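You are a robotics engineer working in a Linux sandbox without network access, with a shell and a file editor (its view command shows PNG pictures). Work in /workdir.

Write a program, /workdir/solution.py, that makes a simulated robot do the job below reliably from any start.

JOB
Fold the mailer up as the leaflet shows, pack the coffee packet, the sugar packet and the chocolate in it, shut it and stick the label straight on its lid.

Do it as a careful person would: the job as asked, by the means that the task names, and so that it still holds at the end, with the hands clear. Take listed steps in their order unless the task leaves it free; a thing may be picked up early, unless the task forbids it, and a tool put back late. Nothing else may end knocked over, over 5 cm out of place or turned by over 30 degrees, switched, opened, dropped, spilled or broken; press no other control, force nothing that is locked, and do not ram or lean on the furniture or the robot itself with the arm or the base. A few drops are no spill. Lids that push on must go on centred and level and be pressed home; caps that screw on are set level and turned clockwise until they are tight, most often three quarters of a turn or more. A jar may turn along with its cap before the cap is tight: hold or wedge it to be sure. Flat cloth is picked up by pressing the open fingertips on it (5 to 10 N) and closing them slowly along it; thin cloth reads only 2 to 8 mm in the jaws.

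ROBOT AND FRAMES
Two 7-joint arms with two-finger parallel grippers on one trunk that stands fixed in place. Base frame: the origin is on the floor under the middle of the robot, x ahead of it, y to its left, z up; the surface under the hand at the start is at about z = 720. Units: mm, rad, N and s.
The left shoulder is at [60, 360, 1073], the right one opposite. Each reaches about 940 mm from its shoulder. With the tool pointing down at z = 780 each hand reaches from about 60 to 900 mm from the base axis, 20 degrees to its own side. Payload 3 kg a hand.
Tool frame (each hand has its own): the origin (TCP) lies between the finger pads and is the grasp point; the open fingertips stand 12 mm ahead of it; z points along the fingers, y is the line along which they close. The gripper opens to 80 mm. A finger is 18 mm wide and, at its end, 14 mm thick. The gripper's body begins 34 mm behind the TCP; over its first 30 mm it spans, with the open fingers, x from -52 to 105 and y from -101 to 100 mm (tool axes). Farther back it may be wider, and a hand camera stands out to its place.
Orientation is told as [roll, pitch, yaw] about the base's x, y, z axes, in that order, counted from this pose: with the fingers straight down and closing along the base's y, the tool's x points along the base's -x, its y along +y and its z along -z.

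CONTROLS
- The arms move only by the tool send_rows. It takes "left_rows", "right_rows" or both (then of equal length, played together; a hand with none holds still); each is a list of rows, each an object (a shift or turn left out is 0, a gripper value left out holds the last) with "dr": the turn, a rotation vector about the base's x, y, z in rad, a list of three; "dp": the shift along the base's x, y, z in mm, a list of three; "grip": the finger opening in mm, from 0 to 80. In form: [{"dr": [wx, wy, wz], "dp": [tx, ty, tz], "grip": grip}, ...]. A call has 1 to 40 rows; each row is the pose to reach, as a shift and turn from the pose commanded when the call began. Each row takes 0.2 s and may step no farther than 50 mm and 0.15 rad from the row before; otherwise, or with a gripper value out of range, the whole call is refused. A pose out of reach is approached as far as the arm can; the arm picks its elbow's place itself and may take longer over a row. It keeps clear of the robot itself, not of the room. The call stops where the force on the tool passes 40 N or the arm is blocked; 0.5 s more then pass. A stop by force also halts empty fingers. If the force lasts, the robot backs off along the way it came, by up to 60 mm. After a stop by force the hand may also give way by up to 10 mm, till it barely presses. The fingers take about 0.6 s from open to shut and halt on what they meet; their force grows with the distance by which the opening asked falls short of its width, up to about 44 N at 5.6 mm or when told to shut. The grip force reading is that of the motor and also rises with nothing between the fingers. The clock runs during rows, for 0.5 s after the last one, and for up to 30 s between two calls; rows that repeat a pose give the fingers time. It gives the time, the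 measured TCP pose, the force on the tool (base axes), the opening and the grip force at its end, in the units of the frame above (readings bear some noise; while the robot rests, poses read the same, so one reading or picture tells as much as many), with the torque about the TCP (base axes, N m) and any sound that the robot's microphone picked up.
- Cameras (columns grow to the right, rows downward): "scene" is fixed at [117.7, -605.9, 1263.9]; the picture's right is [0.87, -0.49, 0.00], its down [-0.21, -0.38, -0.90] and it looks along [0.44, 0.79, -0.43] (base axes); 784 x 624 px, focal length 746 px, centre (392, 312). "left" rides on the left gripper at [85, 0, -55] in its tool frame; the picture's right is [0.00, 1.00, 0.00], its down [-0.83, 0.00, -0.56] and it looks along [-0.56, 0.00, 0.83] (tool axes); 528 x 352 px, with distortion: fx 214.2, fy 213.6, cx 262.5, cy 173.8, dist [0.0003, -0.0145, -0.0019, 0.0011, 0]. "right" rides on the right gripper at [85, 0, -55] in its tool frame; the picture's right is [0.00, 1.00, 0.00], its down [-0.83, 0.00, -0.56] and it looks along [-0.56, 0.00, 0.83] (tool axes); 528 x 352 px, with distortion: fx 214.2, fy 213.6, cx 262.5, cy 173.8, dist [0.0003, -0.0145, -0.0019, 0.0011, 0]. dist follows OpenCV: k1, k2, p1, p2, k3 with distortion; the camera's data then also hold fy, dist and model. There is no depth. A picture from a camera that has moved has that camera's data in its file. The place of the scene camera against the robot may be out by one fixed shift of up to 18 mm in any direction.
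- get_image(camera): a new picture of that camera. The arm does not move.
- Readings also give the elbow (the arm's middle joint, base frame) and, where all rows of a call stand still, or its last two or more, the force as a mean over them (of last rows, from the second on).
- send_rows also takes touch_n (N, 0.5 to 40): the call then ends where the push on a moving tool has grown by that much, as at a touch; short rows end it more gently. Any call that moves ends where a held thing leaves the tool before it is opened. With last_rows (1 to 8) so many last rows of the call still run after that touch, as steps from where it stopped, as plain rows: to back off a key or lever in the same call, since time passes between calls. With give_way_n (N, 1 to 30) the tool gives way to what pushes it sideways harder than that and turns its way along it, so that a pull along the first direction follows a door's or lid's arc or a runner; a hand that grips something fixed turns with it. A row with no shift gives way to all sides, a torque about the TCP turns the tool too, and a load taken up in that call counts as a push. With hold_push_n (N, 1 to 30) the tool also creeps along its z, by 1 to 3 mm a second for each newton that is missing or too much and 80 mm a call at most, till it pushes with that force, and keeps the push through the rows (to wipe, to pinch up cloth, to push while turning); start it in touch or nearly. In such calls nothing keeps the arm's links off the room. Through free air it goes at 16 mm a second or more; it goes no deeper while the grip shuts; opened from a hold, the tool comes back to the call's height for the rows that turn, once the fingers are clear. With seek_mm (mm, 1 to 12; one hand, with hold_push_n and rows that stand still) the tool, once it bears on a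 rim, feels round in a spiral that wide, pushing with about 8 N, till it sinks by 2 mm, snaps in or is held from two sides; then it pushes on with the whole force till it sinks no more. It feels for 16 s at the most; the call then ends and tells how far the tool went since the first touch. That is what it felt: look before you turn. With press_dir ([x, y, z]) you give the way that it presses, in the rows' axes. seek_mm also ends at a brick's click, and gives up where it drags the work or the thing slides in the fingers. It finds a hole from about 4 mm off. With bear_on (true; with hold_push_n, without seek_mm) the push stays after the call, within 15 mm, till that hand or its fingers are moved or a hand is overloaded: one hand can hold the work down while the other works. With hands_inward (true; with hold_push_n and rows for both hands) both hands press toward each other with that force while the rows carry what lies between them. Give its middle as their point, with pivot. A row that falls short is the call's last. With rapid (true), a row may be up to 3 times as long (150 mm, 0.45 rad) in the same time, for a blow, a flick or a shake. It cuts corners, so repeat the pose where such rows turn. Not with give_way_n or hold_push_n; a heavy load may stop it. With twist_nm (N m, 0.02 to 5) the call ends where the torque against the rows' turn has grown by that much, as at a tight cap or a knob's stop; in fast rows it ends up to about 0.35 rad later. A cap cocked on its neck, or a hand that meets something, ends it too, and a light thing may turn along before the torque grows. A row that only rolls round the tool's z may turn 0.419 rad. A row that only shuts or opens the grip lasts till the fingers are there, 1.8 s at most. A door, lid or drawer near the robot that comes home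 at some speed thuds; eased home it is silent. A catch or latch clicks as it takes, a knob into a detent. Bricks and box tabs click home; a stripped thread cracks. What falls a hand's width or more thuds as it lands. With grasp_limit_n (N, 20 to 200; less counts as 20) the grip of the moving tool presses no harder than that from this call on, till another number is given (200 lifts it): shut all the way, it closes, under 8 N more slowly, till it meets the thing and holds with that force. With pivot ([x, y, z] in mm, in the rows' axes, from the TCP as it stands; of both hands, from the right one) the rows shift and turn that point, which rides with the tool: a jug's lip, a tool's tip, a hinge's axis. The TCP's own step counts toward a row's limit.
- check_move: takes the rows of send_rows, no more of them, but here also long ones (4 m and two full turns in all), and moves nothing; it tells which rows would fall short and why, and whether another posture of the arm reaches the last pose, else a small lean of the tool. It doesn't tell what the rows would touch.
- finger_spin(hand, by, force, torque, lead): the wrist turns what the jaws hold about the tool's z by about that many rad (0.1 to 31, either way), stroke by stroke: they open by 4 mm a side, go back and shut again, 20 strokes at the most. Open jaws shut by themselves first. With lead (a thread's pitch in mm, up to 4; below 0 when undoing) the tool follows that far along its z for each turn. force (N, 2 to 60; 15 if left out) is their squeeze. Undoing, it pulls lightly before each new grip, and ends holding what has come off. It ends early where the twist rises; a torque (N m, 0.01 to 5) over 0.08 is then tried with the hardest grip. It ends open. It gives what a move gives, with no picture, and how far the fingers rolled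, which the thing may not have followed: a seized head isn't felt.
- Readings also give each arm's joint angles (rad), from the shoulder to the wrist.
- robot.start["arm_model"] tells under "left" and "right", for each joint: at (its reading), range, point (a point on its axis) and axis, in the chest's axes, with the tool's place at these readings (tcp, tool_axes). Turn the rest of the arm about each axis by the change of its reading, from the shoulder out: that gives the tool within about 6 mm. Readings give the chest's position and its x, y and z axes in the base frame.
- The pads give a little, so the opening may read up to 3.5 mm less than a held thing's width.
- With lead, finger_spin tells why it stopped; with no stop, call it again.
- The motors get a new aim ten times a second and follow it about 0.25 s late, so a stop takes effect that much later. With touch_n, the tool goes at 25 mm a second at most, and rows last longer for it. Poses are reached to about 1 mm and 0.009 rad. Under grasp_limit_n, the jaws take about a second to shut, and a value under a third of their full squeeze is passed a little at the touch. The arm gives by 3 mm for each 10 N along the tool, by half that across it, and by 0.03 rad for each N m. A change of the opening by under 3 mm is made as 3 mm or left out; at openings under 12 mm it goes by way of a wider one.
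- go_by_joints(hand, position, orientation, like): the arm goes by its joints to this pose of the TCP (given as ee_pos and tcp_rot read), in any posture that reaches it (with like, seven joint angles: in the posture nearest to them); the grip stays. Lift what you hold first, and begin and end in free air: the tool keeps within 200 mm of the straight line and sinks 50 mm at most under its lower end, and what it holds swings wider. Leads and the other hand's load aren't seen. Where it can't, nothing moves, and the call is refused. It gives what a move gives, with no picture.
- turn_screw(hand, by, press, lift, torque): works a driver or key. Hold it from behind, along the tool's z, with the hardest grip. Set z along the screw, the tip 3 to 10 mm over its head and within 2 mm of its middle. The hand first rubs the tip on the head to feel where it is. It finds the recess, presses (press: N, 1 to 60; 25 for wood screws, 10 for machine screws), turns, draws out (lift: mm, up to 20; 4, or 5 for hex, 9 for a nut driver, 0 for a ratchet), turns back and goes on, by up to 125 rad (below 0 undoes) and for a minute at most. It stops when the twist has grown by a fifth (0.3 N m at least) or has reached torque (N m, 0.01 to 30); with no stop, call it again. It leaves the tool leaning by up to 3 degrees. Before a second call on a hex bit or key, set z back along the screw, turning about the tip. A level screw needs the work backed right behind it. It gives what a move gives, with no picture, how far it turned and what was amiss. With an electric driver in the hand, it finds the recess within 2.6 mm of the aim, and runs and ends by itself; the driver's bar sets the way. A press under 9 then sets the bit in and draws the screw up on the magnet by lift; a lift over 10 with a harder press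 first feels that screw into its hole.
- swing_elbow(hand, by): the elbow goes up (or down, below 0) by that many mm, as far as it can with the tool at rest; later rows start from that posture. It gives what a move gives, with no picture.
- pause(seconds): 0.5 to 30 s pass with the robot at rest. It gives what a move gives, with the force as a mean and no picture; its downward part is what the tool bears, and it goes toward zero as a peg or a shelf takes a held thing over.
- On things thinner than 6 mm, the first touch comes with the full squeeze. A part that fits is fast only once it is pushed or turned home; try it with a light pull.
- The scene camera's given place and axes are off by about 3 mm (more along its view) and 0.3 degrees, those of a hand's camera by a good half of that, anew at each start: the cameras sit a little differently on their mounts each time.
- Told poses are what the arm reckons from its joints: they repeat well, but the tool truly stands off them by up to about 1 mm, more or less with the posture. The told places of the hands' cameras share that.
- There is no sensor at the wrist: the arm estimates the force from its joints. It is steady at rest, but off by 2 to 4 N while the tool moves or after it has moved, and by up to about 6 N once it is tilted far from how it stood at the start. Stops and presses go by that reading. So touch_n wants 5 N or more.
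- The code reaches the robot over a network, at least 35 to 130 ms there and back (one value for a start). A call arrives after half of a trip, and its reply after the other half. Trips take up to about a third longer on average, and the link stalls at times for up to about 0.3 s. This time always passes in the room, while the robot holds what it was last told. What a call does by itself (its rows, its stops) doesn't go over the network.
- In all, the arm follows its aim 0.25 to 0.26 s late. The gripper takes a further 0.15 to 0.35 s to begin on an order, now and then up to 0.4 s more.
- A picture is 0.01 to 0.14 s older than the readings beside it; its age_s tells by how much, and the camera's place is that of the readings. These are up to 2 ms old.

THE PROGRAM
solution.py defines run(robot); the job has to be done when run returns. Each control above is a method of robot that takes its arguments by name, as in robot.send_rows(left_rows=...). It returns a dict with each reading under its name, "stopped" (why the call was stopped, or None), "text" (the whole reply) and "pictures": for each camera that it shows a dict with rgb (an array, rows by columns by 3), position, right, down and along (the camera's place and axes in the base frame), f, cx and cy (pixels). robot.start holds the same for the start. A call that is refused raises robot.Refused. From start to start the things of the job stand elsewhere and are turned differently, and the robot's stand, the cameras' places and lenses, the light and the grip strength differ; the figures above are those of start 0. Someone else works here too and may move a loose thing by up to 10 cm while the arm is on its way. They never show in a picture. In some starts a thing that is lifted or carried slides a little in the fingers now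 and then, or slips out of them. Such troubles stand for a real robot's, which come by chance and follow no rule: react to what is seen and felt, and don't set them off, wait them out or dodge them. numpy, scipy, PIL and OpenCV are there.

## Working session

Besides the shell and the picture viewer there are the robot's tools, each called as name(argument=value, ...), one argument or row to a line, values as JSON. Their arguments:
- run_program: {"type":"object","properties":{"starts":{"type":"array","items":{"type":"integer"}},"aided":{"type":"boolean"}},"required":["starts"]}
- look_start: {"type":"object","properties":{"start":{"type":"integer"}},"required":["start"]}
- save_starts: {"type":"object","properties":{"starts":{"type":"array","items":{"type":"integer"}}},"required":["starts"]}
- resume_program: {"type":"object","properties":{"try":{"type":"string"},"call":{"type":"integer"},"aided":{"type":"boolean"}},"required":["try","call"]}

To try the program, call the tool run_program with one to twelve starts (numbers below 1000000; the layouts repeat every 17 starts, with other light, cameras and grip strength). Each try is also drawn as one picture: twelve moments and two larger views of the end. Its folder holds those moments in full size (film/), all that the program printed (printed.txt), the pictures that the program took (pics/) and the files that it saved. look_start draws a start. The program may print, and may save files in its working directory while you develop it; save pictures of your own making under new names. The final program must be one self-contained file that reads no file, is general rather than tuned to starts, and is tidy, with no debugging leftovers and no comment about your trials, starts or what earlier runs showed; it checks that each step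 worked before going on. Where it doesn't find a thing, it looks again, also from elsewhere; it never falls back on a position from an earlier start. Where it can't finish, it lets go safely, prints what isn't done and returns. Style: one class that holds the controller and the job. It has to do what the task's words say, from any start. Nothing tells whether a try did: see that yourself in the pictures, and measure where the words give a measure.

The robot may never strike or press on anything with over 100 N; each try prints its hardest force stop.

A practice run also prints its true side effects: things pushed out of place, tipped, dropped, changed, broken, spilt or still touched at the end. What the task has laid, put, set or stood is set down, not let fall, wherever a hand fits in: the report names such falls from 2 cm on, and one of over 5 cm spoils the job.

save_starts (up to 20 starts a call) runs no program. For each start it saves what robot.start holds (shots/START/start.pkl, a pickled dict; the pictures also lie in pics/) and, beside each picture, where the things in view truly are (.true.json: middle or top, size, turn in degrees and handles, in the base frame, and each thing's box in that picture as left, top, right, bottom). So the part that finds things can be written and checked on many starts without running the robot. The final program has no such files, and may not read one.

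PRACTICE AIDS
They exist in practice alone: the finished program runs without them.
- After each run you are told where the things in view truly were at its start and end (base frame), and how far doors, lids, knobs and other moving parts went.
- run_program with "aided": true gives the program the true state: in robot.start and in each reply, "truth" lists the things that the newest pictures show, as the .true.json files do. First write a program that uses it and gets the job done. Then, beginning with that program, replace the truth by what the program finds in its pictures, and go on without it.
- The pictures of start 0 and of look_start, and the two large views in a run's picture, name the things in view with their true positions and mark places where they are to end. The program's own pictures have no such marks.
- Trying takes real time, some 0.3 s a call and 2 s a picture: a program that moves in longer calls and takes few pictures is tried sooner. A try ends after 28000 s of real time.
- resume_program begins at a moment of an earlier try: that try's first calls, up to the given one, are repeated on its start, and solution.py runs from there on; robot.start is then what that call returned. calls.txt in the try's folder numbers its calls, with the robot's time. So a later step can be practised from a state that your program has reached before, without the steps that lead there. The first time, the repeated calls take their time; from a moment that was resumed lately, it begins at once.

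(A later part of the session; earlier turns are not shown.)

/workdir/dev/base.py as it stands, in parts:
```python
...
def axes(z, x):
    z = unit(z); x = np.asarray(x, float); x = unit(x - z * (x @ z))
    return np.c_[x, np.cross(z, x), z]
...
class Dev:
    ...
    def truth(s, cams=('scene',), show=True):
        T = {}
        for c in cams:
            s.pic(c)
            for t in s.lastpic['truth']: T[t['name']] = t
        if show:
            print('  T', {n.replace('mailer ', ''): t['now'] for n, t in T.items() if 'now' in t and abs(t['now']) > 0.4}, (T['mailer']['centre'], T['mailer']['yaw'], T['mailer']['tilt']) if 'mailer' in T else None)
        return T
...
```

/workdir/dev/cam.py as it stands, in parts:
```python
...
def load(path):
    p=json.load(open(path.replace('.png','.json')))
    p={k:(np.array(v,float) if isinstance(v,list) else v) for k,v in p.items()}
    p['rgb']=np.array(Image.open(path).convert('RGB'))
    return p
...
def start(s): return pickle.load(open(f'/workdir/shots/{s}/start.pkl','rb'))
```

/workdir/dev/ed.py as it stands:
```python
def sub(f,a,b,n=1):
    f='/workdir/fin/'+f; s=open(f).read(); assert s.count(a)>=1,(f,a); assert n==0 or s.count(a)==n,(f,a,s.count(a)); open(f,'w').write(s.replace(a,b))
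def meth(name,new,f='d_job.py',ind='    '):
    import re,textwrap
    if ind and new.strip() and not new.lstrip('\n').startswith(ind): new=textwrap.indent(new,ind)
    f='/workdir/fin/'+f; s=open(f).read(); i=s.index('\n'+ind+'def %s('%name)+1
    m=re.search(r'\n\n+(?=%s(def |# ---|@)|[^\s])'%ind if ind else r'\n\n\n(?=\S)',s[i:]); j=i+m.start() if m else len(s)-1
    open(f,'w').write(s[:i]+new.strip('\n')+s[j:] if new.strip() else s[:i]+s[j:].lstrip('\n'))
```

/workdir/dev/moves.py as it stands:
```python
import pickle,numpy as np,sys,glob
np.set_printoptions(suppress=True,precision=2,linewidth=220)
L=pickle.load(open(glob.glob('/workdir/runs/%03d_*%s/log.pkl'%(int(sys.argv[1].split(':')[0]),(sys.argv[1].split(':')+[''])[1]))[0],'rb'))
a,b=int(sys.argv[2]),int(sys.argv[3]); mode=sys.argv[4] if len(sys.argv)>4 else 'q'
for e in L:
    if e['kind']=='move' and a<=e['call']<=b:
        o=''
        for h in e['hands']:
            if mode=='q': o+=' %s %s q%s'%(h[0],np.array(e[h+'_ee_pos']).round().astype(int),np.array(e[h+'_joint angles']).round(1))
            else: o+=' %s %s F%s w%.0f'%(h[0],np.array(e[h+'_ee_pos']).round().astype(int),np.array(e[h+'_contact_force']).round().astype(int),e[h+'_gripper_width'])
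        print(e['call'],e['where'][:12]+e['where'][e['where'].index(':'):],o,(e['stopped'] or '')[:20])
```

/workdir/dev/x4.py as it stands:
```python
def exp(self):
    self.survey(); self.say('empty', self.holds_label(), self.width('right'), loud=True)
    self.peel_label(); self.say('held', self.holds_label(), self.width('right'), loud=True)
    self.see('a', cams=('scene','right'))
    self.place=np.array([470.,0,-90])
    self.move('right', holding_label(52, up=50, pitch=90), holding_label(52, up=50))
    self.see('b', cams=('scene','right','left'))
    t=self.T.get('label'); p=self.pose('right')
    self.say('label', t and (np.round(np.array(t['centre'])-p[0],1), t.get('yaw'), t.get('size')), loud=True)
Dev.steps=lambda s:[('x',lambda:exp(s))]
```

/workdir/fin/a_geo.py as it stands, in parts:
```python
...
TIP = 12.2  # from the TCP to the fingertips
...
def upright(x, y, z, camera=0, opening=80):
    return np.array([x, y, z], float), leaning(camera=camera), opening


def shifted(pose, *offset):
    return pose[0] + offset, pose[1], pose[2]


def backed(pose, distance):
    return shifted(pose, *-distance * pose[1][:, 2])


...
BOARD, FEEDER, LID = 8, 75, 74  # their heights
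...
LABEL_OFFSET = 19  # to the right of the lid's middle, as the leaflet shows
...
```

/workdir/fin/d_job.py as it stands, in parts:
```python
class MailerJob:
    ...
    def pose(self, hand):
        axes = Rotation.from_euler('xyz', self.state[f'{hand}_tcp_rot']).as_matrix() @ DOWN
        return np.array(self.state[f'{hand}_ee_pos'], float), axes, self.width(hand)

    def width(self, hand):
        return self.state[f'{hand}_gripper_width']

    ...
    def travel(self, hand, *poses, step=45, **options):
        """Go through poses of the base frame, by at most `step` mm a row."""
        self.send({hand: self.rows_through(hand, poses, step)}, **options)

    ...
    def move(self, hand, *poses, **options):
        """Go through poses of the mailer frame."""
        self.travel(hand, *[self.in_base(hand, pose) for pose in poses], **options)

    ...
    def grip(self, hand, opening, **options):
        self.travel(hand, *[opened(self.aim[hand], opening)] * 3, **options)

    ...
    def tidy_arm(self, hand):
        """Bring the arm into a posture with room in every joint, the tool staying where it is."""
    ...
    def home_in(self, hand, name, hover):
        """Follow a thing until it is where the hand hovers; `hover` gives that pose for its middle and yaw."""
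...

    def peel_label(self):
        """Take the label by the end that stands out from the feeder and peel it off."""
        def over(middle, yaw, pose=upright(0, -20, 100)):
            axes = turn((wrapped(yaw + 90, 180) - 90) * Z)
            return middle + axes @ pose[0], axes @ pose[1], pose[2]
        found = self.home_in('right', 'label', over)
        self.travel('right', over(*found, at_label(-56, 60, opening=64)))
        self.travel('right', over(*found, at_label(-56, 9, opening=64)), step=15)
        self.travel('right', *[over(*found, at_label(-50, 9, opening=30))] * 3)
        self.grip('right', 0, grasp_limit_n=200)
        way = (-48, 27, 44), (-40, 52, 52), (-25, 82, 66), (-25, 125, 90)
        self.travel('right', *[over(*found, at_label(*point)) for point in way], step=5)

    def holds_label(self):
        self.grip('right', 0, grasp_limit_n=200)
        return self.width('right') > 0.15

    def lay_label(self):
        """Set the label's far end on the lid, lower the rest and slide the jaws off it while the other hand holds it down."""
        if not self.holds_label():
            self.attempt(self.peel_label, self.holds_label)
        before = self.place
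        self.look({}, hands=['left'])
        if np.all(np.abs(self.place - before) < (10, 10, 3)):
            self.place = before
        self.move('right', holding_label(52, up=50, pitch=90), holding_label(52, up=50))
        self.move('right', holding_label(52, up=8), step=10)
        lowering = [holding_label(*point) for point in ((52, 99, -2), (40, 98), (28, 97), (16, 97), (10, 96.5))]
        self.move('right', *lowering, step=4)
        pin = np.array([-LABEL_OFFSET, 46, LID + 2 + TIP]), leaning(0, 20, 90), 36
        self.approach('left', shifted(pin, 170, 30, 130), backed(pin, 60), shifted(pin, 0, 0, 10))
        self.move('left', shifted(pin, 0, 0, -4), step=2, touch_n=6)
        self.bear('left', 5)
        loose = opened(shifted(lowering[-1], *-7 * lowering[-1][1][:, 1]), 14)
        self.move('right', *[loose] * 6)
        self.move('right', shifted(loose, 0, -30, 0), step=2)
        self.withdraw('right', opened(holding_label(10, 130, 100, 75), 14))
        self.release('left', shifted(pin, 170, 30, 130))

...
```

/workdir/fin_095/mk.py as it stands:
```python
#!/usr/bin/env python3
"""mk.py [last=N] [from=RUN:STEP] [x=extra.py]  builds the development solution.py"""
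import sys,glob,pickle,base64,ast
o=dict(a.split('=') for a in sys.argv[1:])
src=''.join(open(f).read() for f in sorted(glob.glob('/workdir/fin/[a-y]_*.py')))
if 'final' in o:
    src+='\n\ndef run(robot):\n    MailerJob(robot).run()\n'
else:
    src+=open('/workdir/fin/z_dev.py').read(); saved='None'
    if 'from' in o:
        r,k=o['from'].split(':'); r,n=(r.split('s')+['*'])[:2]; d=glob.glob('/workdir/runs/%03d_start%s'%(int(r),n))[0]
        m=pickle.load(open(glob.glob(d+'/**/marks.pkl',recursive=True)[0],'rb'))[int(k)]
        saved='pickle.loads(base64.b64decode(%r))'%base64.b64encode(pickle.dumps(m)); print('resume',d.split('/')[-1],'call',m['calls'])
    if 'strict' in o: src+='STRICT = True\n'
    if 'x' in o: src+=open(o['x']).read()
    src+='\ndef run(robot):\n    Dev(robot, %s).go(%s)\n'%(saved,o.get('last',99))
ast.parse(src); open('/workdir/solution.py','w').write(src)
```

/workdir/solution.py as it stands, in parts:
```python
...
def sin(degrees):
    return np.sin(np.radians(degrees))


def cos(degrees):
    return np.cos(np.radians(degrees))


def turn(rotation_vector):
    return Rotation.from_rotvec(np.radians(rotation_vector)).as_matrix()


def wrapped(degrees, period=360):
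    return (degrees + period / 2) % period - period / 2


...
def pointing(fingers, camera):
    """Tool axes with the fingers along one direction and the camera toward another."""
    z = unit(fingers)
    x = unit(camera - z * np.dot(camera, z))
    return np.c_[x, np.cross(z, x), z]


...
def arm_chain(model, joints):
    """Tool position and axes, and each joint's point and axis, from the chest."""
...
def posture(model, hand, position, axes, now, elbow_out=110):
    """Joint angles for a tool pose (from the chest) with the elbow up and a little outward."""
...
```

```bash
cd /workdir/dev; for s in 4 16 6 0; do echo "== $s"; python moves.py 108:t$s 14 40 q | cut -c1-120; python moves.py 108:t$s 14 40 f | grep peel | cut -c1-100; done; python - <<'EOF'
import pickle,numpy as np
s=pickle.load(open('/workdir/shots/0/start.pkl','rb')); print(np.array(s['arm_model']['right']['range']).round(2).tolist())
EOF
```

```text
== 4
17 holds_label::1470  r [ 420 -300 1010] q[ 0.6 -0.6 -0.6  2.8  0.   0.9 -1.5] 
18 home_in:936:936  r [ 480 -320 1019] q[ 0.3 -0.3 -0.2  2.5 -0.1  0.9  0.2] 
20 home_in:939:939  r [ 474 -445  895] q[ 0.3 -0.  -0.5  2.6 -0.   0.5 -1.7] 
24 peel_label:1:1462  r [ 438 -441  855] q[ 1.4 -0.8 -2.3  2.9 -1.  -0.4 -1.9] 
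25 peel_label:1:1463  r [ 438 -443  804] q[ 1.4 -1.  -2.4  2.8 -0.9 -0.5 -2.1] 
26 peel_label:1:1464  r [ 443 -443  804] q[ 1.5 -1.  -2.4  2.8 -0.9 -0.5 -2.1] 
27 peel_label:1:1465  r [ 443 -442  815] q[ 1.4 -1.  -2.4  2.8 -0.9 -0.5 -2.1] stopped in row 1 (ri
31 back_off:860:860  l [ 420  128 1010] q[ 1.2 -0.5 -0.8  2.7 -0.1  0.7 -1. ] 
32 back_off:852:852  r [ 445 -442  820] q[ 1.4 -1.  -2.4  2.8 -0.9 -0.5 -2.1] 
33 back_off:854:854  r [ 406 -464  840] q[ 1.1 -0.9 -2.3  2.9 -1.2 -0.3 -1.9] 
34 back_off:858:858  r [ 406 -463  953] q[ 1.1 -0.1 -1.6  2.4 -2.9 -0.6  0.7] 
40 back_off:860:860  r [ 420 -303 1010] q[ 0.5 -0.5 -0.4  2.8  0.1  0.9 -1.6] 
24 peel_label:1:1462  r [ 438 -441  855] F[-1  2  2] w64 
25 peel_label:1:1463  r [ 438 -443  804] F[0 0 1] w64 
26 peel_label:1:1464  r [ 443 -443  804] F[0 0 0] w30 
27 peel_label:1:1465  r [ 443 -442  815] F[ 4  1 16] w2 stopped in row 1 (ri
== 16
17 holds_label::1470  r [ 421 -178 1010] q[ 1.  -0.5 -0.7  2.7 -0.   0.7 -1.1] 
18 home_in:936:936  r [ 480 -320 1020] q[ 0.5 -0.3 -0.4  2.6 -0.2  0.9  0.2] 
20 home_in:939:939  r [ 527 -285  895] q[ 0.7  0.1 -0.5  2.5  0.1  0.6 -1.6] 
25 peel_label:1:1462  r [ 491 -290  855] q[-1.3  0.9  1.1  2.9 -0.2 -0.6 -2.3] 
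26 peel_label:1:1463  r [ 490 -290  840] q[-1.4  1.1  1.1  2.9 -0.1 -0.6 -2.6] 
30 back_off:860:860  l [ 420  252 1010] q[ 0.8 -0.6 -0.6  2.8 -0.   0.8 -1.3] 
31 back_off:852:852  r [ 489 -291  840] q[-1.4  1.1  1.1  2.9 -0.1 -0.6 -2.6] 
32 back_off:854:854  r [ 460 -318  869] q[-1.6  1.   1.2  3.  -0.1 -0.5 -2.5] 
33 back_off:858:858  r [ 459 -319 1020] q[-2.3  0.5  2.4  2.6 -0.4  1.  -1.5] 
39 back_off:860:860  r [ 420 -179 1010] q[ 1.  -0.5 -0.6  2.7 -0.   0.7 -1.2] 
25 peel_label:1:1462  r [ 491 -290  855] F[-1 -1  0] w64 
26 peel_label:1:1463  r [ 490 -290  840] F[-1 -1  1] w64 
== 6
16 holds_label::1470  r [ 420 -262 1010] q[ 0.5 -0.5 -0.4  2.8  0.2  0.8 -1.5] 
17 home_in:936:936  r [ 480 -320 1021] q[ 0.1 -0.3 -0.   2.6 -0.   0.9  0.1] 
19 home_in:939:939  r [ 562 -375  895] q[ 0.1  0.2 -0.2  2.4  0.   0.6 -1.1] 
23 peel_label:1:1462  r [ 531 -359  855] q[-1.7  1.3  1.2  2.6 -2.8  0.7  0.3] 
24 peel_label:1:1463  r [ 530 -360  812] q[-1.9  1.7  1.1  2.6 -2.9  0.8 -0.1] 
25 peel_label:1:1464  r [ 536 -363  805] q[-1.9  1.7  1.1  2.6 -2.9  0.8 -0.1] 
26 peel_label:1:1465  r [ 538 -364  814] q[-1.9  1.7  1.1  2.6 -2.9  0.8 -0.1] 
27 peel_label:1:1467  r [ 556 -373  910] q[-1.7  1.4  1.5  2.4 -1.2  0.9 -0.5] 
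28 holds_label::1470  r [ 556 -373  910] q[-1.7  1.4  1.5  2.4 -1.2  0.9 -0.5] 
31 exp:1700:1700  r [461 -19 931] q[-0.9  1.2  1.5  2.6 -2.5  0.9  0.4] 
23 peel_label:1:1462  r [ 531 -359  855] F[3 2 1] w64 
24 peel_label:1:1463  r [ 530 -360  812] F[2 0 2] w64 
25 peel_label:1:1464  r [ 536 -363  805] F[1 1 1] w30 
26 peel_label:1:1465  r [ 538 -364  814] F[ 6 -5 23] w2 
27 peel_label:1:1467  r [ 556 -373  910] F[2 2 1] w0 
== 0
17 holds_label::1470  r [ 453 -104 1009] q[ 1.5 -0.4 -1.   2.5 -0.1  0.7 -1. ] 
18 home_in:936:936  r [ 479 -320 1020] q[ 0.8 -0.4 -0.7  2.5 -0.3  0.9  0.3] 
20 home_in:939:939  r [ 581 -208  895] q[ 1.   0.3 -0.7  2.2  0.3  0.7 -1.8] 
25 peel_label:1:1462  r [ 547 -219  856] q[-0.9  0.8  0.8  2.6 -0.8 -0.5 -1.7] 
26 peel_label:1:1463  r [ 547 -219  803] q[-0.8  0.9  0.7  2.5 -0.8 -0.5 -1.8] 
27 peel_label:1:1464  r [ 553 -217  804] q[-0.8  1.   0.7  2.5 -0.8 -0.5 -1.8] 
28 peel_label:1:1465  r [ 555 -216  815] q[-0.8  0.9  0.7  2.5 -0.8 -0.6 -1.8] 
29 peel_label:1:1467  r [ 575 -210  909] q[-1.1  0.8  1.3  2.2 -0.4  0.9 -1.4] 
30 holds_label::1470  r [ 575 -210  909] q[-1.1  0.8  1.3  2.2 -0.4  0.9 -1.4] 
33 exp:1700:1700  r [460 -19 932] q[-0.9  0.8  1.4  2.5 -2.5  0.6  0.7] 
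25 peel_label:1:1462  r [ 547 -219  856] F[ 1 -5  2] w64 
26 peel_label:1:1463  r [ 547 -219  803] F[ 1 -4  0] w64 
27 peel_label:1:1464  r [ 553 -217  804] F[ 0 -4  0] w30 
28 peel_label:1:1465  r [ 555 -216  815] F[ 4  2 28] w2 
29 peel_label:1:1467  r [ 575 -210  909] F[-1 -4  0] w0 
[[-2.86, 2.86], [-1.73, 1.73], [-2.86, 2.86], [0.1, 3.04], [-2.86, 2.86], [-0.58, 3.12], [-3.65, 2.08]]
```

```bash
cd /workdir/runs; python - <<'EOF'
from PIL import Image
import glob
ims=[Image.open(f).convert('RGB') for f in ['108_start6/see_a_scene.png','108_start6/see_b_scene.png']]
f=sorted(glob.glob('108_start4/pics/*_right.png'))[-1]; g=sorted(glob.glob('108_start4/pics/*_scene.png'))[-1]
print(f,g)
ims+=[Image.open(g).convert('RGB'),Image.open(f).convert('RGB').resize((784,523))]
W=Image.new('RGB',(1568,1248))
for k,i in enumerate(ims): W.paste(i,(784*(k%2),624*(k//2)))
W.save('/workdir/view/a.png')
EOF
```

```text
108_start4/pics/033_right.png 108_start4/pics/034_scene.png
```

View /workdir/view/a.png

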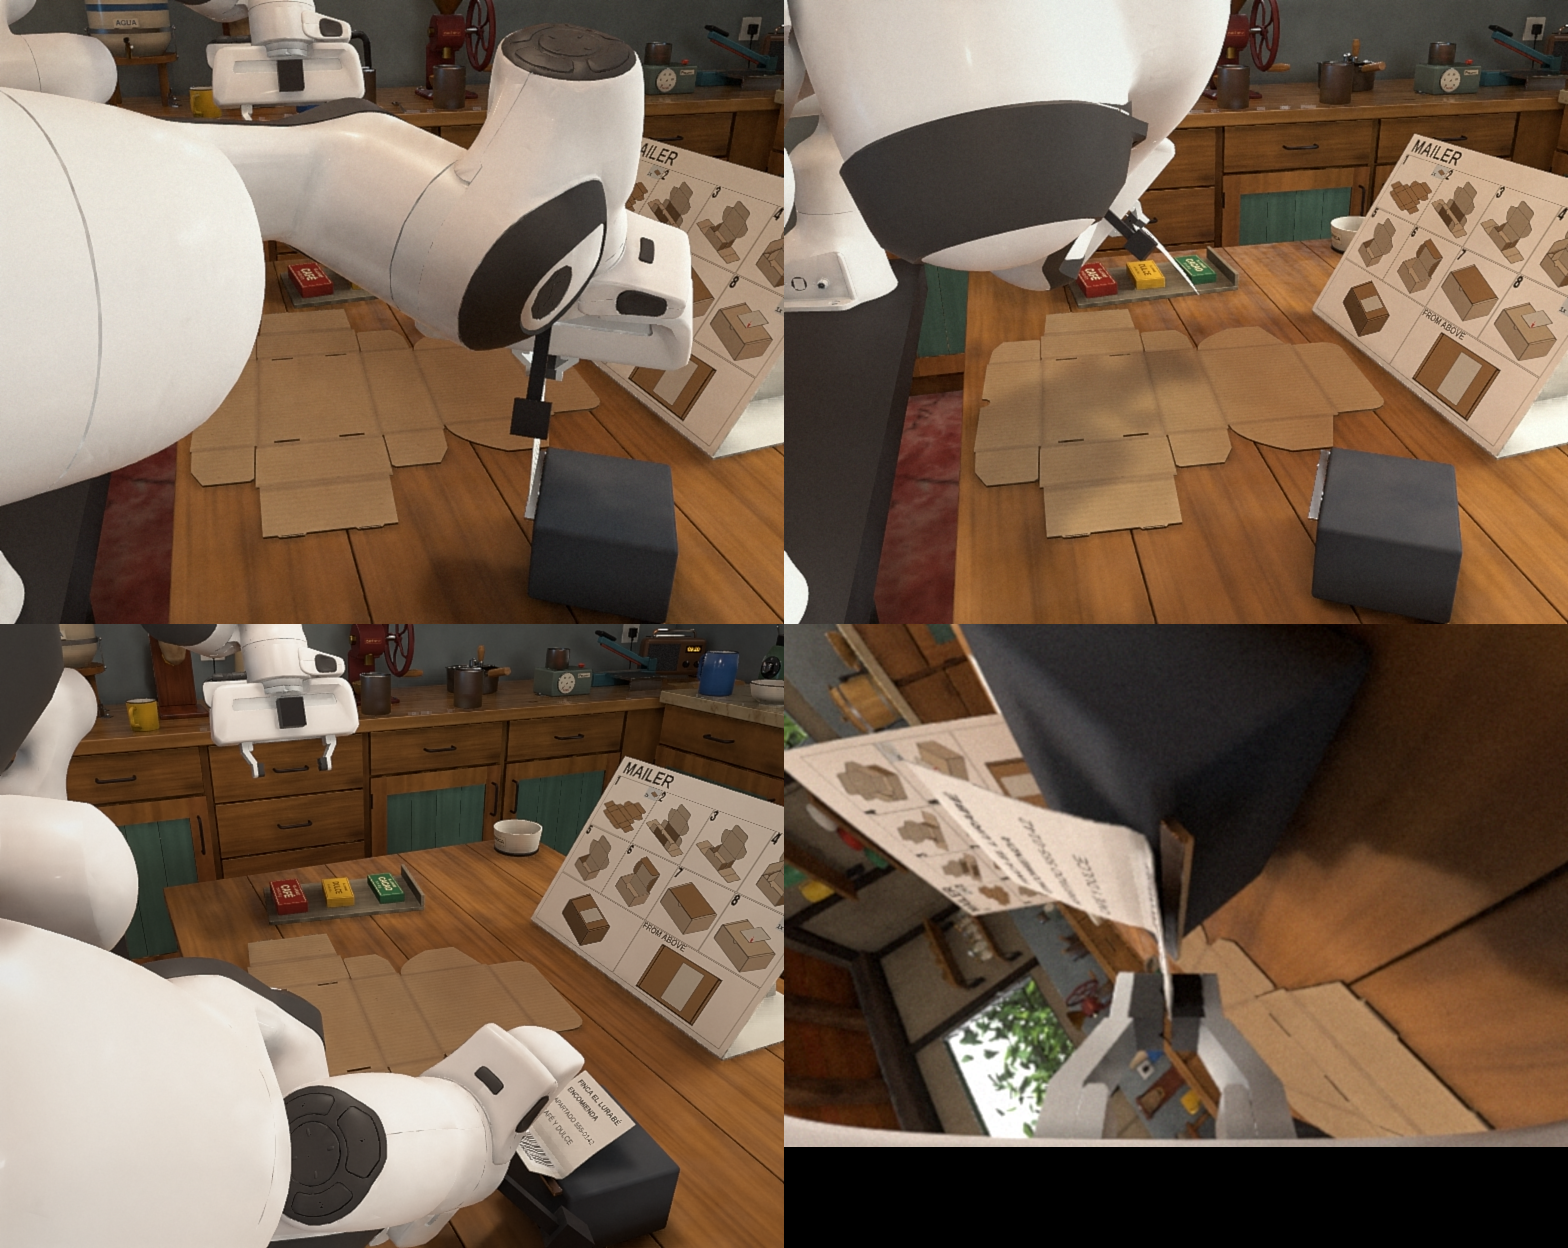

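```bash
cd /workdir/dev; export OMP_NUM_THREADS=1 OPENBLAS_NUM_THREADS=1; cat > k5.py <<'EOF'
import sys; sys.path.insert(0,'/workdir/dev'); import cam
exec(open('/workdir/solution.py').read())
np.set_printoptions(precision=2)
def ik(model,hand,pos,axes,out):
    q=posture(model,hand,pos-(0,0,1073),axes,np.array([0.3,-0.3,-0.2,2.5,0,0.9,-1.5]),out)
    tcp,tool,pts,_=arm_chain(model,q); return q,np.linalg.norm(tcp+(0,0,1073)-pos),np.degrees(Rotation.from_matrix(axes@tool.T).magnitude()),pts[3]+(0,0,1073)
L={}
for n in range(17):
    t=cam.truth(n)['label']; L[n]=(np.array(t['centre']),t['yaw']); print(n,t['centre'],t['yaw'],end=' | ')
print()
model=cam.start(0)['arm_model']['right']
for p,s in ((42,28),(50,0),(50,20),(55,0),(55,15),(55,28),(60,0),(60,15)):
    o=[]
    for n in (4,16,6,0,15,9,12,14,1):
        m,yaw=L[n]; R=turn((wrapped(yaw+90,180)-90)*Z); ax=R@turn(-p*X)@pointing((-sin(s),cos(s),0),X)
        q,e,a,el=ik(model,'right',m+R@(0,-58,12),ax,110); o.append('%d: %.2f/%.2f/%.1f e%.0f'%(n,q[3],q[5],q[4],e))
    for y in (0,):
        R=turn(-90*Z); ax=R@turn(-p*X)@pointing((-sin(s),cos(s),0),X)
        for x,z in ((390,820),(460,930)):
            q,e,a,el=ik(model,'right',np.array([x,y-19,z]),ax,110); o.append('lid: %.2f/%.2f/%.1f e%.0f'%(q[3],q[5],q[4],e))
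    print(p,s,' '.join(o))
EOF
python k5.py
```

```text
0 [600.0, -202.0, 795.0] -71.0 | 1 [669.0, -373.0, 795.0] -108.0 | 2 [659.0, -241.0, 795.0] -92.0 | 3 [613.0, -309.0, 795.0] -116.0 | 4 [495.0, -445.0, 795.0] -94.0 | 5 [669.0, -431.0, 795.0] -122.0 | 6 [581.0, -387.0, 795.0] -119.0 | 7 [667.0, -465.0, 795.0] -89.0 | 8 [672.0, -367.0, 795.0] -84.0 | 9 [591.0, -372.0, 795.0] -94.0 | 10 [658.0, -249.0, 795.0] -103.0 | 11 [662.0, -340.0, 795.0] -117.0 | 12 [606.0, -206.0, 795.0] -65.0 | 13 [584.0, -307.0, 795.0] -103.0 | 14 [625.0, -365.0, 795.0] -98.0 | 15 [581.0, -236.0, 795.0] -92.0 | 16 [546.0, -284.0, 795.0] -83.0 | 
42 28 4: 2.73/-0.53/-1.2 e63 16: 2.73/-0.53/-0.9 e89 6: 2.56/0.64/-2.8 e21 0: 2.43/-0.53/-1.1 e51 15: 2.50/0.53/-2.8 e20 9: 2.62/-0.53/-0.8 e76 12: 2.29/-0.53/-1.4 e40 14: 2.36/0.41/2.5 e0 1: 2.23/0.41/-2.8 e0 lid: 2.59/0.74/-2.8 e0 lid: 2.45/0.41/-2.7 e0
50 0 4: 2.68/0.40/-2.8 e0 16: 2.56/0.42/-2.8 e0 6: 2.51/0.61/-2.2 e0 0: 2.32/0.29/-2.8 e0 15: 2.47/0.50/-2.4 e0 9: 2.45/0.38/-2.7 e0 12: 2.26/0.21/-2.8 e8 14: 2.36/0.39/-2.6 e0 1: 2.24/0.45/-2.3 e0 lid: 2.50/0.76/-1.9 e0 lid: 2.44/0.72/-1.6 e0
50 20 4: 2.84/-0.53/-0.8 e46 16: 2.79/-0.53/-0.5 e54 6: 2.48/0.44/-2.8 e1 0: 2.53/-0.53/-0.7 e12 15: 2.73/-0.53/-0.0 e71 9: 2.68/-0.53/-0.5 e39 12: 2.41/-0.53/-1.1 e0 14: 2.61/-0.53/-0.3 e36 1: 2.49/-0.53/0.1 e39 lid: 2.52/0.56/-2.5 e0 lid: 2.43/0.33/-2.2 e0
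55 0 4: 2.63/0.29/-2.8 e4 16: 2.52/0.32/-2.7 e0 6: 2.49/0.52/-2.1 e0 0: 2.28/0.20/-2.6 e0 15: 2.44/0.41/-2.3 e0 9: 2.41/0.29/-2.6 e0 12: 2.22/0.12/-2.8 e0 14: 2.33/0.30/-2.4 e0 1: 2.22/0.38/-2.1 e0 lid: 2.48/0.67/-1.8 e0 lid: 2.43/0.67/-1.5 e0
55 15 4: 2.90/-0.53/-0.6 e26 16: 2.81/-0.53/-0.2 e31 6: 2.44/0.35/-2.7 e0 0: 2.59/-0.47/-0.4 e0 15: 2.36/0.23/-2.8 e4 9: 2.70/-0.53/-0.1 e15 12: 2.48/-0.41/-0.8 e0 14: 2.61/-0.53/0.1 e13 1: 2.12/0.15/-2.7 e0 lid: 2.49/0.48/-2.3 e0 lid: 2.44/0.35/-1.8 e0
55 28 4: 2.67/-0.53/-1.4 e15 16: 2.66/-0.53/-1.0 e22 6: 2.75/-0.53/-0.1 e71 0: 2.31/-0.51/-1.4 e0 15: 2.67/-0.53/-0.4 e36 9: 2.54/-0.53/-1.0 e10 12: 2.37/0.20/1.4 e0 14: 2.50/-0.53/-0.8 e6 1: 2.09/0.10/2.7 e1 lid: 2.48/0.44/-2.8 e0 lid: 2.35/0.14/-2.5 e0
60 0 4: 2.59/0.20/-2.8 e0 16: 2.49/0.23/-2.5 e0 6: 2.47/0.44/-2.0 e0 0: 2.27/0.13/-2.4 e0 15: 2.42/0.33/-2.1 e0 9: 2.39/0.21/-2.4 e0 12: 2.22/0.05/-2.4 e0 14: 2.31/0.24/-2.2 e0 1: 2.22/0.32/-1.9 e0 lid: 2.47/0.60/-1.7 e0 lid: 2.42/0.64/-1.4 e0
60 15 4: 2.88/-0.50/-0.6 e0 16: 2.80/-0.52/-0.2 e0 6: 2.40/0.24/-2.6 e0 0: 2.57/-0.34/-0.4 e0 15: 2.30/0.12/-2.8 e0 9: 2.69/-0.45/-0.1 e0 12: 2.36/-0.29/-1.3 e0 14: 2.59/-0.45/0.2 e0 1: 2.39/-0.51/0.7 e0 lid: 2.46/0.38/-2.2 e0 lid: 2.44/0.29/-1.6 e0
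```

```bash
cd /workdir/fin; PYTHONPATH=/workdir/dev python - <<'EOF'
from ed import *
meth('at_label','''
def at_label(ahead, up, pitch=52, opening=0):
    """Jaws that point down at a label's near end, in a frame on the label's middle."""
    return np.array([0.0, ahead, up]), pointing((0, cos(pitch), -sin(pitch)), X), opening
''',f='a_geo.py',ind='')
meth('holding_label','''
def holding_label(angle, radius=98, up=0, pitch=40):
    """Jaws on the label's near end, which they swing down about its far end on the lid."""
    tips = at_label(-radius * cos(angle), radius * sin(angle), pitch)
    return shifted(backed(tips, TIP), LABEL_OFFSET, 61, LID + 2 + up)
''',f='a_geo.py',ind='')
meth('peel_label','''
def peel_label(self):
    """Hook up the end of the label that stands out from the feeder, pinch it and peel the label off."""
    def over(middle, yaw, pose=upright(0, -20, 100)):
        axes = turn((wrapped(yaw + 90, 180) - 90) * Z)
        return middle + axes @ pose[0], axes @ pose[1], pose[2]

    def follow(*points, step):
        self.travel('right', *[over(*found, at_label(*point)) for point in points], step=step)
    found = self.home_in('right', 'label', over)
    follow((-45, 60, 52, 56), step=45)
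    self.tidy_arm('right')
    follow((-52, 30, 52, 56), (-52, 8, 52, 56), step=15)
    follow(*[(-52, 8, 52, 30)] * 4, (-44.5, 8, 52, 30), (-42.5, 22, 52, 30), step=4)
    self.grip('right', 0, grasp_limit_n=200)
    follow((-38, 50, 56), (-20, 85, 60), (5, 125, 62), step=5)
''')
sub('d_job.py',"holding_label(52, up=50, pitch=90)","holding_label(52, up=50, pitch=62)")
sub('d_job.py',"((52, 99, -2), (40, 98), (28, 97), (16, 97), (10, 96.5))","((52, 98, -2), (40, 97), (28, 96), (16, 96), (9, 95.5))")
EOF
sed -i 's/pitch=90/pitch=62/' /workdir/dev/x4.py; ./mk.py x=/workdir/dev/x4.py
```

```text
(no output)
```

run_program(
  starts=[4,16,12],
  aided=true,
)

```text
start 4: the program ran to its end; ended at 51 s after 37 calls; force stops 0; side effects: parcel label is still touched; picture: runs/109_start4/film.png
truly, at the start (base frame, mm): mailer middle [374.0, -87.0, 721.0], turned -97.0 degrees; coffee packet middle [441.0, 300.0, 738.0], turned -96.0 degrees; mailer inside top [377.0, -87.0, 723.0], turned -97.0 degrees; sugar packet middle [528.0, 286.0, 737.0], turned -101.0 degrees; chocolate middle [615.0, 272.0, 736.0], turned -97.0 degrees; label middle [495.0, -445.0, 795.0], turned -94.0 degrees; order board middle [535.0, 285.0, 735.0], turned -99.0 degrees; mailer right lid wing middle [567.0, -236.0, 721.0], turned to 0.0 degrees (shut 90.0, open 0.0); mailer left inner wall middle [401.0, 136.0, 721.0], turned to 0.0 degrees (shut 90.0, open 0.0); mailer tuck flap middle [681.0, -124.0, 721.0], turned to -0.0 degrees (shut 90.0, open 0.0); mailer left wall top middle [396.0, 97.0, 721.0], turned to 0.0 degrees (shut 90.0, open 0.0); mailer lid middle [581.0, -112.0, 721.0], turned to 0.0 degrees (shut 90.0, open 0.0); mailer leaflet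 middle [902.0, -129.0, 853.0], turned -90.0 degrees; mailer left outer wall middle [391.0, 57.0, 721.0], turned to 0.0 degrees (shut 90.0, open 0.0); mailer left back ear middle [494.0, 36.0, 721.0], turned to 0.0 degrees (shut 90.0, open 0.0); mailer right back ear middle [460.0, -235.0, 721.0], turned to 0.0 degrees (shut 90.0, open 0.0)
truly, at the end (base frame, mm): mailer middle [374.0, -87.0, 721.0], turned -97.0 degrees; coffee packet middle [441.0, 300.0, 738.0], turned -96.0 degrees; mailer inside top [377.0, -87.0, 723.0], turned -97.0 degrees; sugar packet middle [528.0, 286.0, 737.0], turned -101.0 degrees; chocolate middle [615.0, 272.0, 736.0], turned -97.0 degrees; label middle [499.0, -18.0, 888.0], turned -90.0 degrees; mailer left back ear middle [494.0, 36.0, 721.0], turned to 0.0 degrees (shut 90.0, open 0.0); mailer back wall middle [478.0, -99.0, 721.0], turned to -0.0 degrees (shut 90.0, open 0.0); mailer left outer wall middle [391.0, 57.0, 721.0], turned to 0.0 degrees (shut 90.0, open 0.0); mailer left wall top middle [396.0, 97.0, 721.0], turned to 0.0 degrees (shut 90.0, open 0.0); mailer left lid wing middle [598.0, 11.0, 721.0], turned to 0.0 degrees (shut 90.0, open 0.0); mailer lid middle [581.0, -112.0, 721.0], turned to 0.0 degrees (shut 90.0, open 0.0); mailer left inner wall middle [401.0, 136.0, 721.0], turned to 0.0 degrees (shut 90.0, open 0.0); mailer left front ear middle [287.0, 61.0, 721.0], turned to -0.0 degrees (shut 90.0, open 0.0); mailer front wall middle [269.0, -74.0, 721.0], turned to 0.0 degrees (shut 90.0, open 0.0); mailer right back ear middle [460.0, -235.0, 721.0], turned to 0.0 degrees (shut 90.0, open 0.0)
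truly, parts that move: mailer right lid wing turns from 90 (shut) to 0 (open) degrees: 0 at the start, 0 to 0 on the way, 0 at the end; mailer left inner wall turns from 90 (shut) to 0 (open) degrees: 0 at the start, 0 to 0 on the way, 0 at the end; mailer tuck flap turns from 90 (shut) to 0 (open) degrees: -0 at the start, -0 to -0 on the way, -0 at the end; mailer left wall top turns from 90 (shut) to 0 (open) degrees: 0 at the start, 0 to 0 on the way, 0 at the end; mailer lid turns from 90 (shut) to 0 (open) degrees: 0 at the start, 0 to 0 on the way, 0 at the end; mailer left outer wall turns from 90 (shut) to 0 (open) degrees: 0 at the start, 0 to 0 on the way, 0 at the end; mailer left back ear turns from 90 (shut) to 0 (open) degrees: 0 at the start, 0 to 0 on the way, 0 at the end; mailer right back ear turns from 90 (shut) to 0 (open) degrees: 0 at the start, 0 to 0 on the way, 0 at the end
empty False 0.0
held True 0.2
 see a c33 [373.5 -86.6 -97. ] roll-0 [1 0 0] [-1  0  0]
 see b c37 [373.5 -86.6 -97. ] roll0 [2 0 0] [0 1 1]
label (array([ 37.6,   0.3, -42.7]), -90.0, [76.0, 114.0, 0.0])
DONE

start 16: the program ran to its end; ended at 49 s after 36 calls; force stops 0; side effects: parcel label is still touched; picture: runs/109_start16/film.png
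truly, at the start (base frame, mm): mailer middle [402.0, 37.0, 721.0], turned -101.0 degrees; coffee packet middle [454.0, 449.0, 738.0], turned -84.0 degrees; mailer inside top [406.0, 36.0, 723.0], turned -101.0 degrees; sugar packet middle [541.0, 454.0, 737.0], turned -89.0 degrees; chocolate middle [629.0, 459.0, 736.0], turned -85.0 degrees; label middle [546.0, -284.0, 795.0], turned -83.0 degrees; mailer back wall middle [506.0, 16.0, 721.0], turned to -0.0 degrees (shut 90.0, open 0.0); mailer right back ear middle [477.0, -117.0, 721.0], turned to 0.0 degrees (shut 90.0, open 0.0); mailer lid middle [607.0, -4.0, 721.0], turned to 0.0 degrees (shut 90.0, open 0.0); mailer right lid wing middle [584.0, -127.0, 721.0], turned to 0.0 degrees (shut 90.0, open 0.0); mailer right outer wall middle [373.0, -105.0, 721.0], turned to 0.0 degrees (shut 90.0, open 0.0); mailer left inner wall middle [446.0, 257.0, 721.0], turned to 0.0 degrees (shut 90.0, open 0.0); mailer tuck flap middle [706.0, -24.0, 721.0], turned to -0.0 degrees (shut 90.0, open 0.0); mailer right wall top middle [366.0, -144.0, 721.0], turned to 0.0 degrees (shut 90.0, open 0.0); mailer left back ear middle [531.0, 150.0, 721.0], turned to 0.0 degrees (shut 90.0, open 0.0); mailer left lid wing middle [633.0, 118.0, 721.0], turned to 0.0 degrees (shut 90.0, open 0.0)
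truly, at the end (base frame, mm): mailer middle [402.0, 37.0, 721.0], turned -101.0 degrees; coffee packet middle [454.0, 449.0, 738.0], turned -84.0 degrees; mailer inside top [406.0, 36.0, 723.0], turned -101.0 degrees; sugar packet middle [541.0, 454.0, 737.0], turned -89.0 degrees; chocolate middle [629.0, 459.0, 736.0], turned -85.0 degrees; label middle [496.0, -18.0, 890.0], turned -90.0 degrees; mailer back wall middle [506.0, 16.0, 721.0], turned to -0.0 degrees (shut 90.0, open 0.0); mailer right back ear middle [477.0, -117.0, 721.0], turned to 0.0 degrees (shut 90.0, open 0.0); mailer right outer wall middle [373.0, -105.0, 721.0], turned to 0.0 degrees (shut 90.0, open 0.0); mailer lid middle [607.0, -4.0, 721.0], turned to 0.0 degrees (shut 90.0, open 0.0); mailer right wall top middle [366.0, -144.0, 721.0], turned to 0.0 degrees (shut 90.0, open 0.0); mailer right lid wing middle [584.0, -127.0, 721.0], turned to 0.0 degrees (shut 90.0, open 0.0); mailer front wall middle [299.0, 57.0, 721.0], turned to 0.0 degrees (shut 90.0, open 0.0); mailer left back ear middle [531.0, 150.0, 721.0], turned to 0.0 degrees (shut 90.0, open 0.0); mailer right inner wall middle [358.0, -183.0, 721.0], turned to 0.0 degrees (shut 90.0, open 0.0); mailer right front ear middle [273.0, -76.0, 721.0], turned to -0.0 degrees (shut 90.0, open 0.0)
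truly, parts that move: mailer back wall turns from 90 (shut) to 0 (open) degrees: -0 at the start, -0 to -0 on the way, -0 at the end; mailer right back ear turns from 90 (shut) to 0 (open) degrees: 0 at the start, 0 to 0 on the way, 0 at the end; mailer lid turns from 90 (shut) to 0 (open) degrees: 0 at the start, 0 to 0 on the way, 0 at the end; mailer right lid wing turns from 90 (shut) to 0 (open) degrees: 0 at the start, 0 to 0 on the way, 0 at the end; mailer right outer wall turns from 90 (shut) to 0 (open) degrees: 0 at the start, 0 to 0 on the way, 0 at the end; mailer left inner wall turns from 90 (shut) to 0 (open) degrees: 0 at the start, 0 to 0 on the way, 0 at the end; mailer tuck flap turns from 90 (shut) to 0 (open) degrees: -0 at the start, -0 to -0 on the way, -0 at the end; mailer right wall top turns from 90 (shut) to 0 (open) degrees: 0 at the start, 0 to 0 on the way, 0 at the end
empty False 0.0
held True 0.4
 see a c32 [ 402.    36.9 -101.4] roll-0 [0 1 0] [ 0  1 -1]
 see b c36 [ 402.    36.8 -101.3] roll-0 [0 0 0] [-2 -1  0]
label (array([ 34.7,   1. , -40.9]), -90.0, [76.0, 114.0, 0.0])
DONE

start 12: the program ran to its end; ended at 57 s after 40 calls; force stops 0; side effects: parcel label is still touched; picture: runs/109_start12/film.png
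truly, at the start (base frame, mm): mailer middle [410.0, 99.0, 721.0], turned -85.0 degrees; coffee packet middle [500.0, 544.0, 738.0], turned -99.0 degrees; mailer inside top [414.0, 99.0, 723.0], turned -85.0 degrees; sugar packet middle [586.0, 526.0, 737.0], turned -104.0 degrees; chocolate middle [672.0, 509.0, 736.0], turned -100.0 degrees; label middle [606.0, -206.0, 795.0], turned -65.0 degrees; mailer right back ear middle [526.0, -27.0, 721.0], turned to 0.0 degrees (shut 90.0, open 0.0); mailer back wall middle [515.0, 109.0, 721.0], turned to -0.0 degrees (shut 90.0, open 0.0); mailer right lid wing middle [631.0, -5.0, 721.0], turned to 0.0 degrees (shut 90.0, open 0.0); mailer left inner wall middle [389.0, 322.0, 721.0], turned to 0.0 degrees (shut 90.0, open 0.0); mailer right outer wall middle [423.0, -45.0, 721.0], turned to 0.0 degrees (shut 90.0, open 0.0); mailer lid middle [618.0, 119.0, 721.0], turned to -0.0 degrees (shut 90.0, open 0.0); mailer left wall top middle [392.0, 283.0, 721.0], turned to 0.0 degrees (shut 90.0, open 0.0); mailer right wall top middle [427.0, -85.0, 721.0], turned to 0.0 degrees (shut 90.0, open 0.0); mailer right inner wall middle [431.0, -124.0, 721.0], turned to 0.0 degrees (shut 90.0, open 0.0); mailer left outer wall middle [396.0, 243.0, 721.0], turned to 0.0 degrees (shut 90.0, open 0.0)
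truly, at the end (base frame, mm): mailer middle [410.0, 99.0, 721.0], turned -85.0 degrees; coffee packet middle [500.0, 544.0, 738.0], turned -99.0 degrees; mailer inside top [414.0, 99.0, 723.0], turned -85.0 degrees; sugar packet middle [586.0, 526.0, 737.0], turned -104.0 degrees; chocolate middle [672.0, 509.0, 736.0], turned -100.0 degrees; label middle [499.0, -19.0, 889.0], turned -90.0 degrees; mailer right outer wall middle [423.0, -45.0, 721.0], turned to 0.0 degrees (shut 90.0, open 0.0); mailer right back ear middle [526.0, -27.0, 721.0], turned to 0.0 degrees (shut 90.0, open 0.0); mailer right wall top middle [427.0, -85.0, 721.0], turned to 0.0 degrees (shut 90.0, open 0.0); mailer right inner wall middle [431.0, -124.0, 721.0], turned to 0.0 degrees (shut 90.0, open 0.0); mailer back wall middle [515.0, 109.0, 721.0], turned to -0.0 degrees (shut 90.0, open 0.0); mailer right front ear middle [319.0, -46.0, 721.0], turned to 0.0 degrees (shut 90.0, open 0.0); mailer right lid wing middle [631.0, -5.0, 721.0], turned to 0.0 degrees (shut 90.0, open 0.0); mailer front wall middle [305.0, 89.0, 721.0], turned to 0.0 degrees (shut 90.0, open 0.0); mailer left inner wall middle [389.0, 322.0, 721.0], turned to 0.0 degrees (shut 90.0, open 0.0); mailer left wall top middle [392.0, 283.0, 721.0], turned to 0.0 degrees (shut 90.0, open 0.0)
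truly, parts that move: mailer right back ear turns from 90 (shut) to 0 (open) degrees: 0 at the start, 0 to 0 on the way, 0 at the end; mailer back wall turns from 90 (shut) to 0 (open) degrees: -0 at the start, -0 to -0 on the way, -0 at the end; mailer right lid wing turns from 90 (shut) to 0 (open) degrees: 0 at the start, 0 to 0 on the way, 0 at the end; mailer left inner wall turns from 90 (shut) to 0 (open) degrees: 0 at the start, 0 to 0 on the way, 0 at the end; mailer right outer wall turns from 90 (shut) to 0 (open) degrees: 0 at the start, 0 to 0 on the way, 0 at the end; mailer lid turns from 90 (shut) to 0 (open) degrees: -0 at the start, -0 to -0 on the way, -0 at the end; mailer left wall top turns from 90 (shut) to 0 (open) degrees: 0 at the start, 0 to 0 on the way, 0 at the end; mailer right wall top turns from 90 (shut) to 0 (open) degrees: 0 at the start, 0 to 0 on the way, 0 at the end
empty False 0.0
held True 0.4
 see a c36 [409.8  99.1 -84.6] roll-0 [1 0 2] [-1 -2  2]
 see b c40 [409.8  99.2 -84.6] roll-0 [3 1 0] [ 0 -3  2]
label (array([ 37.2,  -0.6, -42.7]), -90.0, [76.0, 114.0, 0.0])
DONE
```

```bash
cd /workdir/dev; for s in 4 16 12; do echo "== $s"; python moves.py 109:t$s 18 44 q | cut -c1-120; python moves.py 109:t$s 14 44 f | grep "peel\|follow" | cut -c1-100; done
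```

```text
== 4
18 home_in:936:936  r [ 480 -320 1020] q[ 0.3 -0.3 -0.2  2.6 -0.1  0.9  0.2] 
20 home_in:939:939  r [ 475 -444  895] q[ 0.3 -0.  -0.5  2.6 -0.   0.5 -1.7] 
24 follow:1463:1463  r [ 448 -443  855] q[ 1.1 -0.9 -1.8  2.8 -2.4  0.5 -0.1] 
27 follow:1463:1463  r [ 443 -442  803] q[ 1.5 -0.6 -2.1  2.7 -2.9  0.4  0.6] 
28 follow:1463:1463  r [ 451 -444  817] q[ 1.4 -0.7 -2.   2.7 -2.7  0.4  0.4] 
29 peel_label:1:1469  r [ 452 -444  822] q[ 1.4 -0.7 -2.   2.7 -2.7  0.4  0.4] 
30 follow:1463:1463  r [ 497 -446  916] q[ 1.2 -0.2 -1.6  2.7 -1.2 -0.  -0.8] 
31 holds_label::1473  r [ 497 -446  916] q[ 1.2 -0.2 -1.6  2.7 -1.2 -0.  -0.8] 
34 exp:1703:1703  r [461 -18 931] q[ 1.6  0.1 -0.8  2.4 -1.7  0.5  0.8] 
24 follow:1463:1463  r [ 448 -443  855] F[-1  0  0] w56 
27 follow:1463:1463  r [ 443 -442  803] F[-2  1  0] w56 
28 follow:1463:1463  r [ 451 -444  817] F[0 0 1] w30 
29 peel_label:1:1469  r [ 452 -444  822] F[ 5  1 17] w0 
30 follow:1463:1463  r [ 497 -446  916] F[-1  1  0] w0 
== 16
18 home_in:936:936  r [ 480 -320 1020] q[ 0.5 -0.3 -0.4  2.5 -0.2  0.9  0.2] 
20 home_in:939:939  r [ 526 -284  895] q[ 0.7  0.1 -0.5  2.5  0.1  0.6 -1.6] 
25 follow:1463:1463  r [ 501 -289  855] q[-1.1  0.3  1.1  2.5 -2.6  0.3  0.8] 
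26 follow:1463:1463  r [ 494 -290  804] q[-1.   0.5  0.9  2.6 -2.7  0.4  0.7] 
27 follow:1463:1463  r [ 503 -290  817] q[-1.   0.5  0.9  2.5 -2.6  0.4  0.7] 
28 peel_label:1:1469  r [ 506 -289  820] q[-1.   0.5  1.   2.5 -2.6  0.4  0.7] 
29 follow:1463:1463  r [ 548 -284  917] q[-0.8  0.1  0.8  2.6 -1.1 -0.  -0.7] 
30 holds_label::1473  r [ 548 -284  917] q[-0.8  0.1  0.7  2.6 -1.1 -0.  -0.7] 
33 exp:1703:1703  r [461 -19 931] q[-0.1  0.1  0.9  2.5 -1.8  0.7  0.7] 
25 follow:1463:1463  r [ 501 -289  855] F[ 0 -2  0] w56 
26 follow:1463:1463  r [ 494 -290  804] F[-1  0  1] w56 
27 follow:1463:1463  r [ 503 -290  817] F[ 0 -1  0] w30 
28 peel_label:1:1469  r [ 506 -289  820] F[ 7  0 11] w0 
29 follow:1463:1463  r [ 548 -284  917] F[0 0 0] w0 
== 12
18 home_in:936:936  r [ 479 -321 1020] q[ 0.7 -0.4 -0.6  2.5 -0.2  0.9  0.3] 
20 home_in:939:939  r [ 587 -214  894] q[ 0.8  0.3 -0.5  2.2  0.2  0.7 -1.9] 
25 follow:1463:1463  r [ 564 -224  855] q[ 0.3  0.4 -0.2  2.6 -0.5 -0.6 -1.3] 
30 follow:1463:1463  r [ 558 -228  803] q[-0.7  0.7  0.8  2.3 -2.7  0.2  0.5] 
31 follow:1463:1463  r [ 566 -223  817] q[-0.7  0.7  0.8  2.3 -2.6  0.2  0.4] 
32 peel_label:1:1469  r [ 568 -223  822] q[-0.8  0.7  0.9  2.3 -2.6  0.2  0.4] 
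33 follow:1463:1463  r [ 608 -205  915] q[ 0.7  0.5 -0.7  2.  -2.1 -0.5  0.5] 
34 holds_label::1473  r [ 608 -205  915] q[ 0.7  0.5 -0.7  2.  -2.1 -0.5  0.5] 
37 exp:1703:1703  r [462 -18 932] q[ 2.1  0.9 -1.4  2.1 -2.5 -0.3  2. ] 
25 follow:1463:1463  r [ 564 -224  855] F[-2 -2  2] w56 
30 follow:1463:1463  r [ 558 -228  803] F[-1 -2  3] w56 
31 follow:1463:1463  r [ 566 -223  817] F[-1 -2  1] w30 
32 peel_label:1:1469  r [ 568 -223  822] F[ 1  0 14] w1 
33 follow:1463:1463  r [ 608 -205  915] F[-1 -2  2] w0 
```

```bash
cd /workdir/fin; PYTHONPATH=/workdir/dev python - <<'EOF'
from ed import *
sub('d_job.py',"(-42.5, 22, 52, 30)","(-42.5, 26, 52, 30)")
sub('d_job.py',"return self.width('right') > 0.15","return self.width('right') > 0.05")
sub('d_job.py',"""        self.move('right', holding_label(52, up=50, pitch=62), holding_label(52, up=50))
""","""        self.move('right', holding_label(52, up=120, pitch=62))
        self.tidy_arm('right')
        self.move('right', holding_label(52, up=50))
""")
EOF
./mk.py; export OMP_NUM_THREADS=1 OPENBLAS_NUM_THREADS=1; python fake.py 4 16 2>&1 | cut -c1-400
```

```text
DONE
4 12s 779 532 rock[318, -71, -90] bw[395, -60, -90] bw[395, -60, -90] l[470, -70, -85]:21 l[470, -70, -85]:21 r[470, -70, -85]:20 l[400, -60, -90]:15 r[400, -60, -90]:6 r[470, 0, -90]:99 
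    {'get_under_wing:1103r W': 285, 'hold:1062r W': 283, 'raise_flap:1245l C': 4, 'raise_flap:1246l C': 0, 'follow:1463r W': 278, 'peel_label:1469r W': 289}
DONE
16 10s 772 517 rock[318, 38, -89] bw[435, 70, -90] bw[435, 70, -90] r[470, 60, -90]:27 r[470, 60, -90]:27 l[470, 90, -75]:20 l[460, 60, -95]:22 r[470, -50, -90]:28 r[470, 0, -90]:97 
    {}
```

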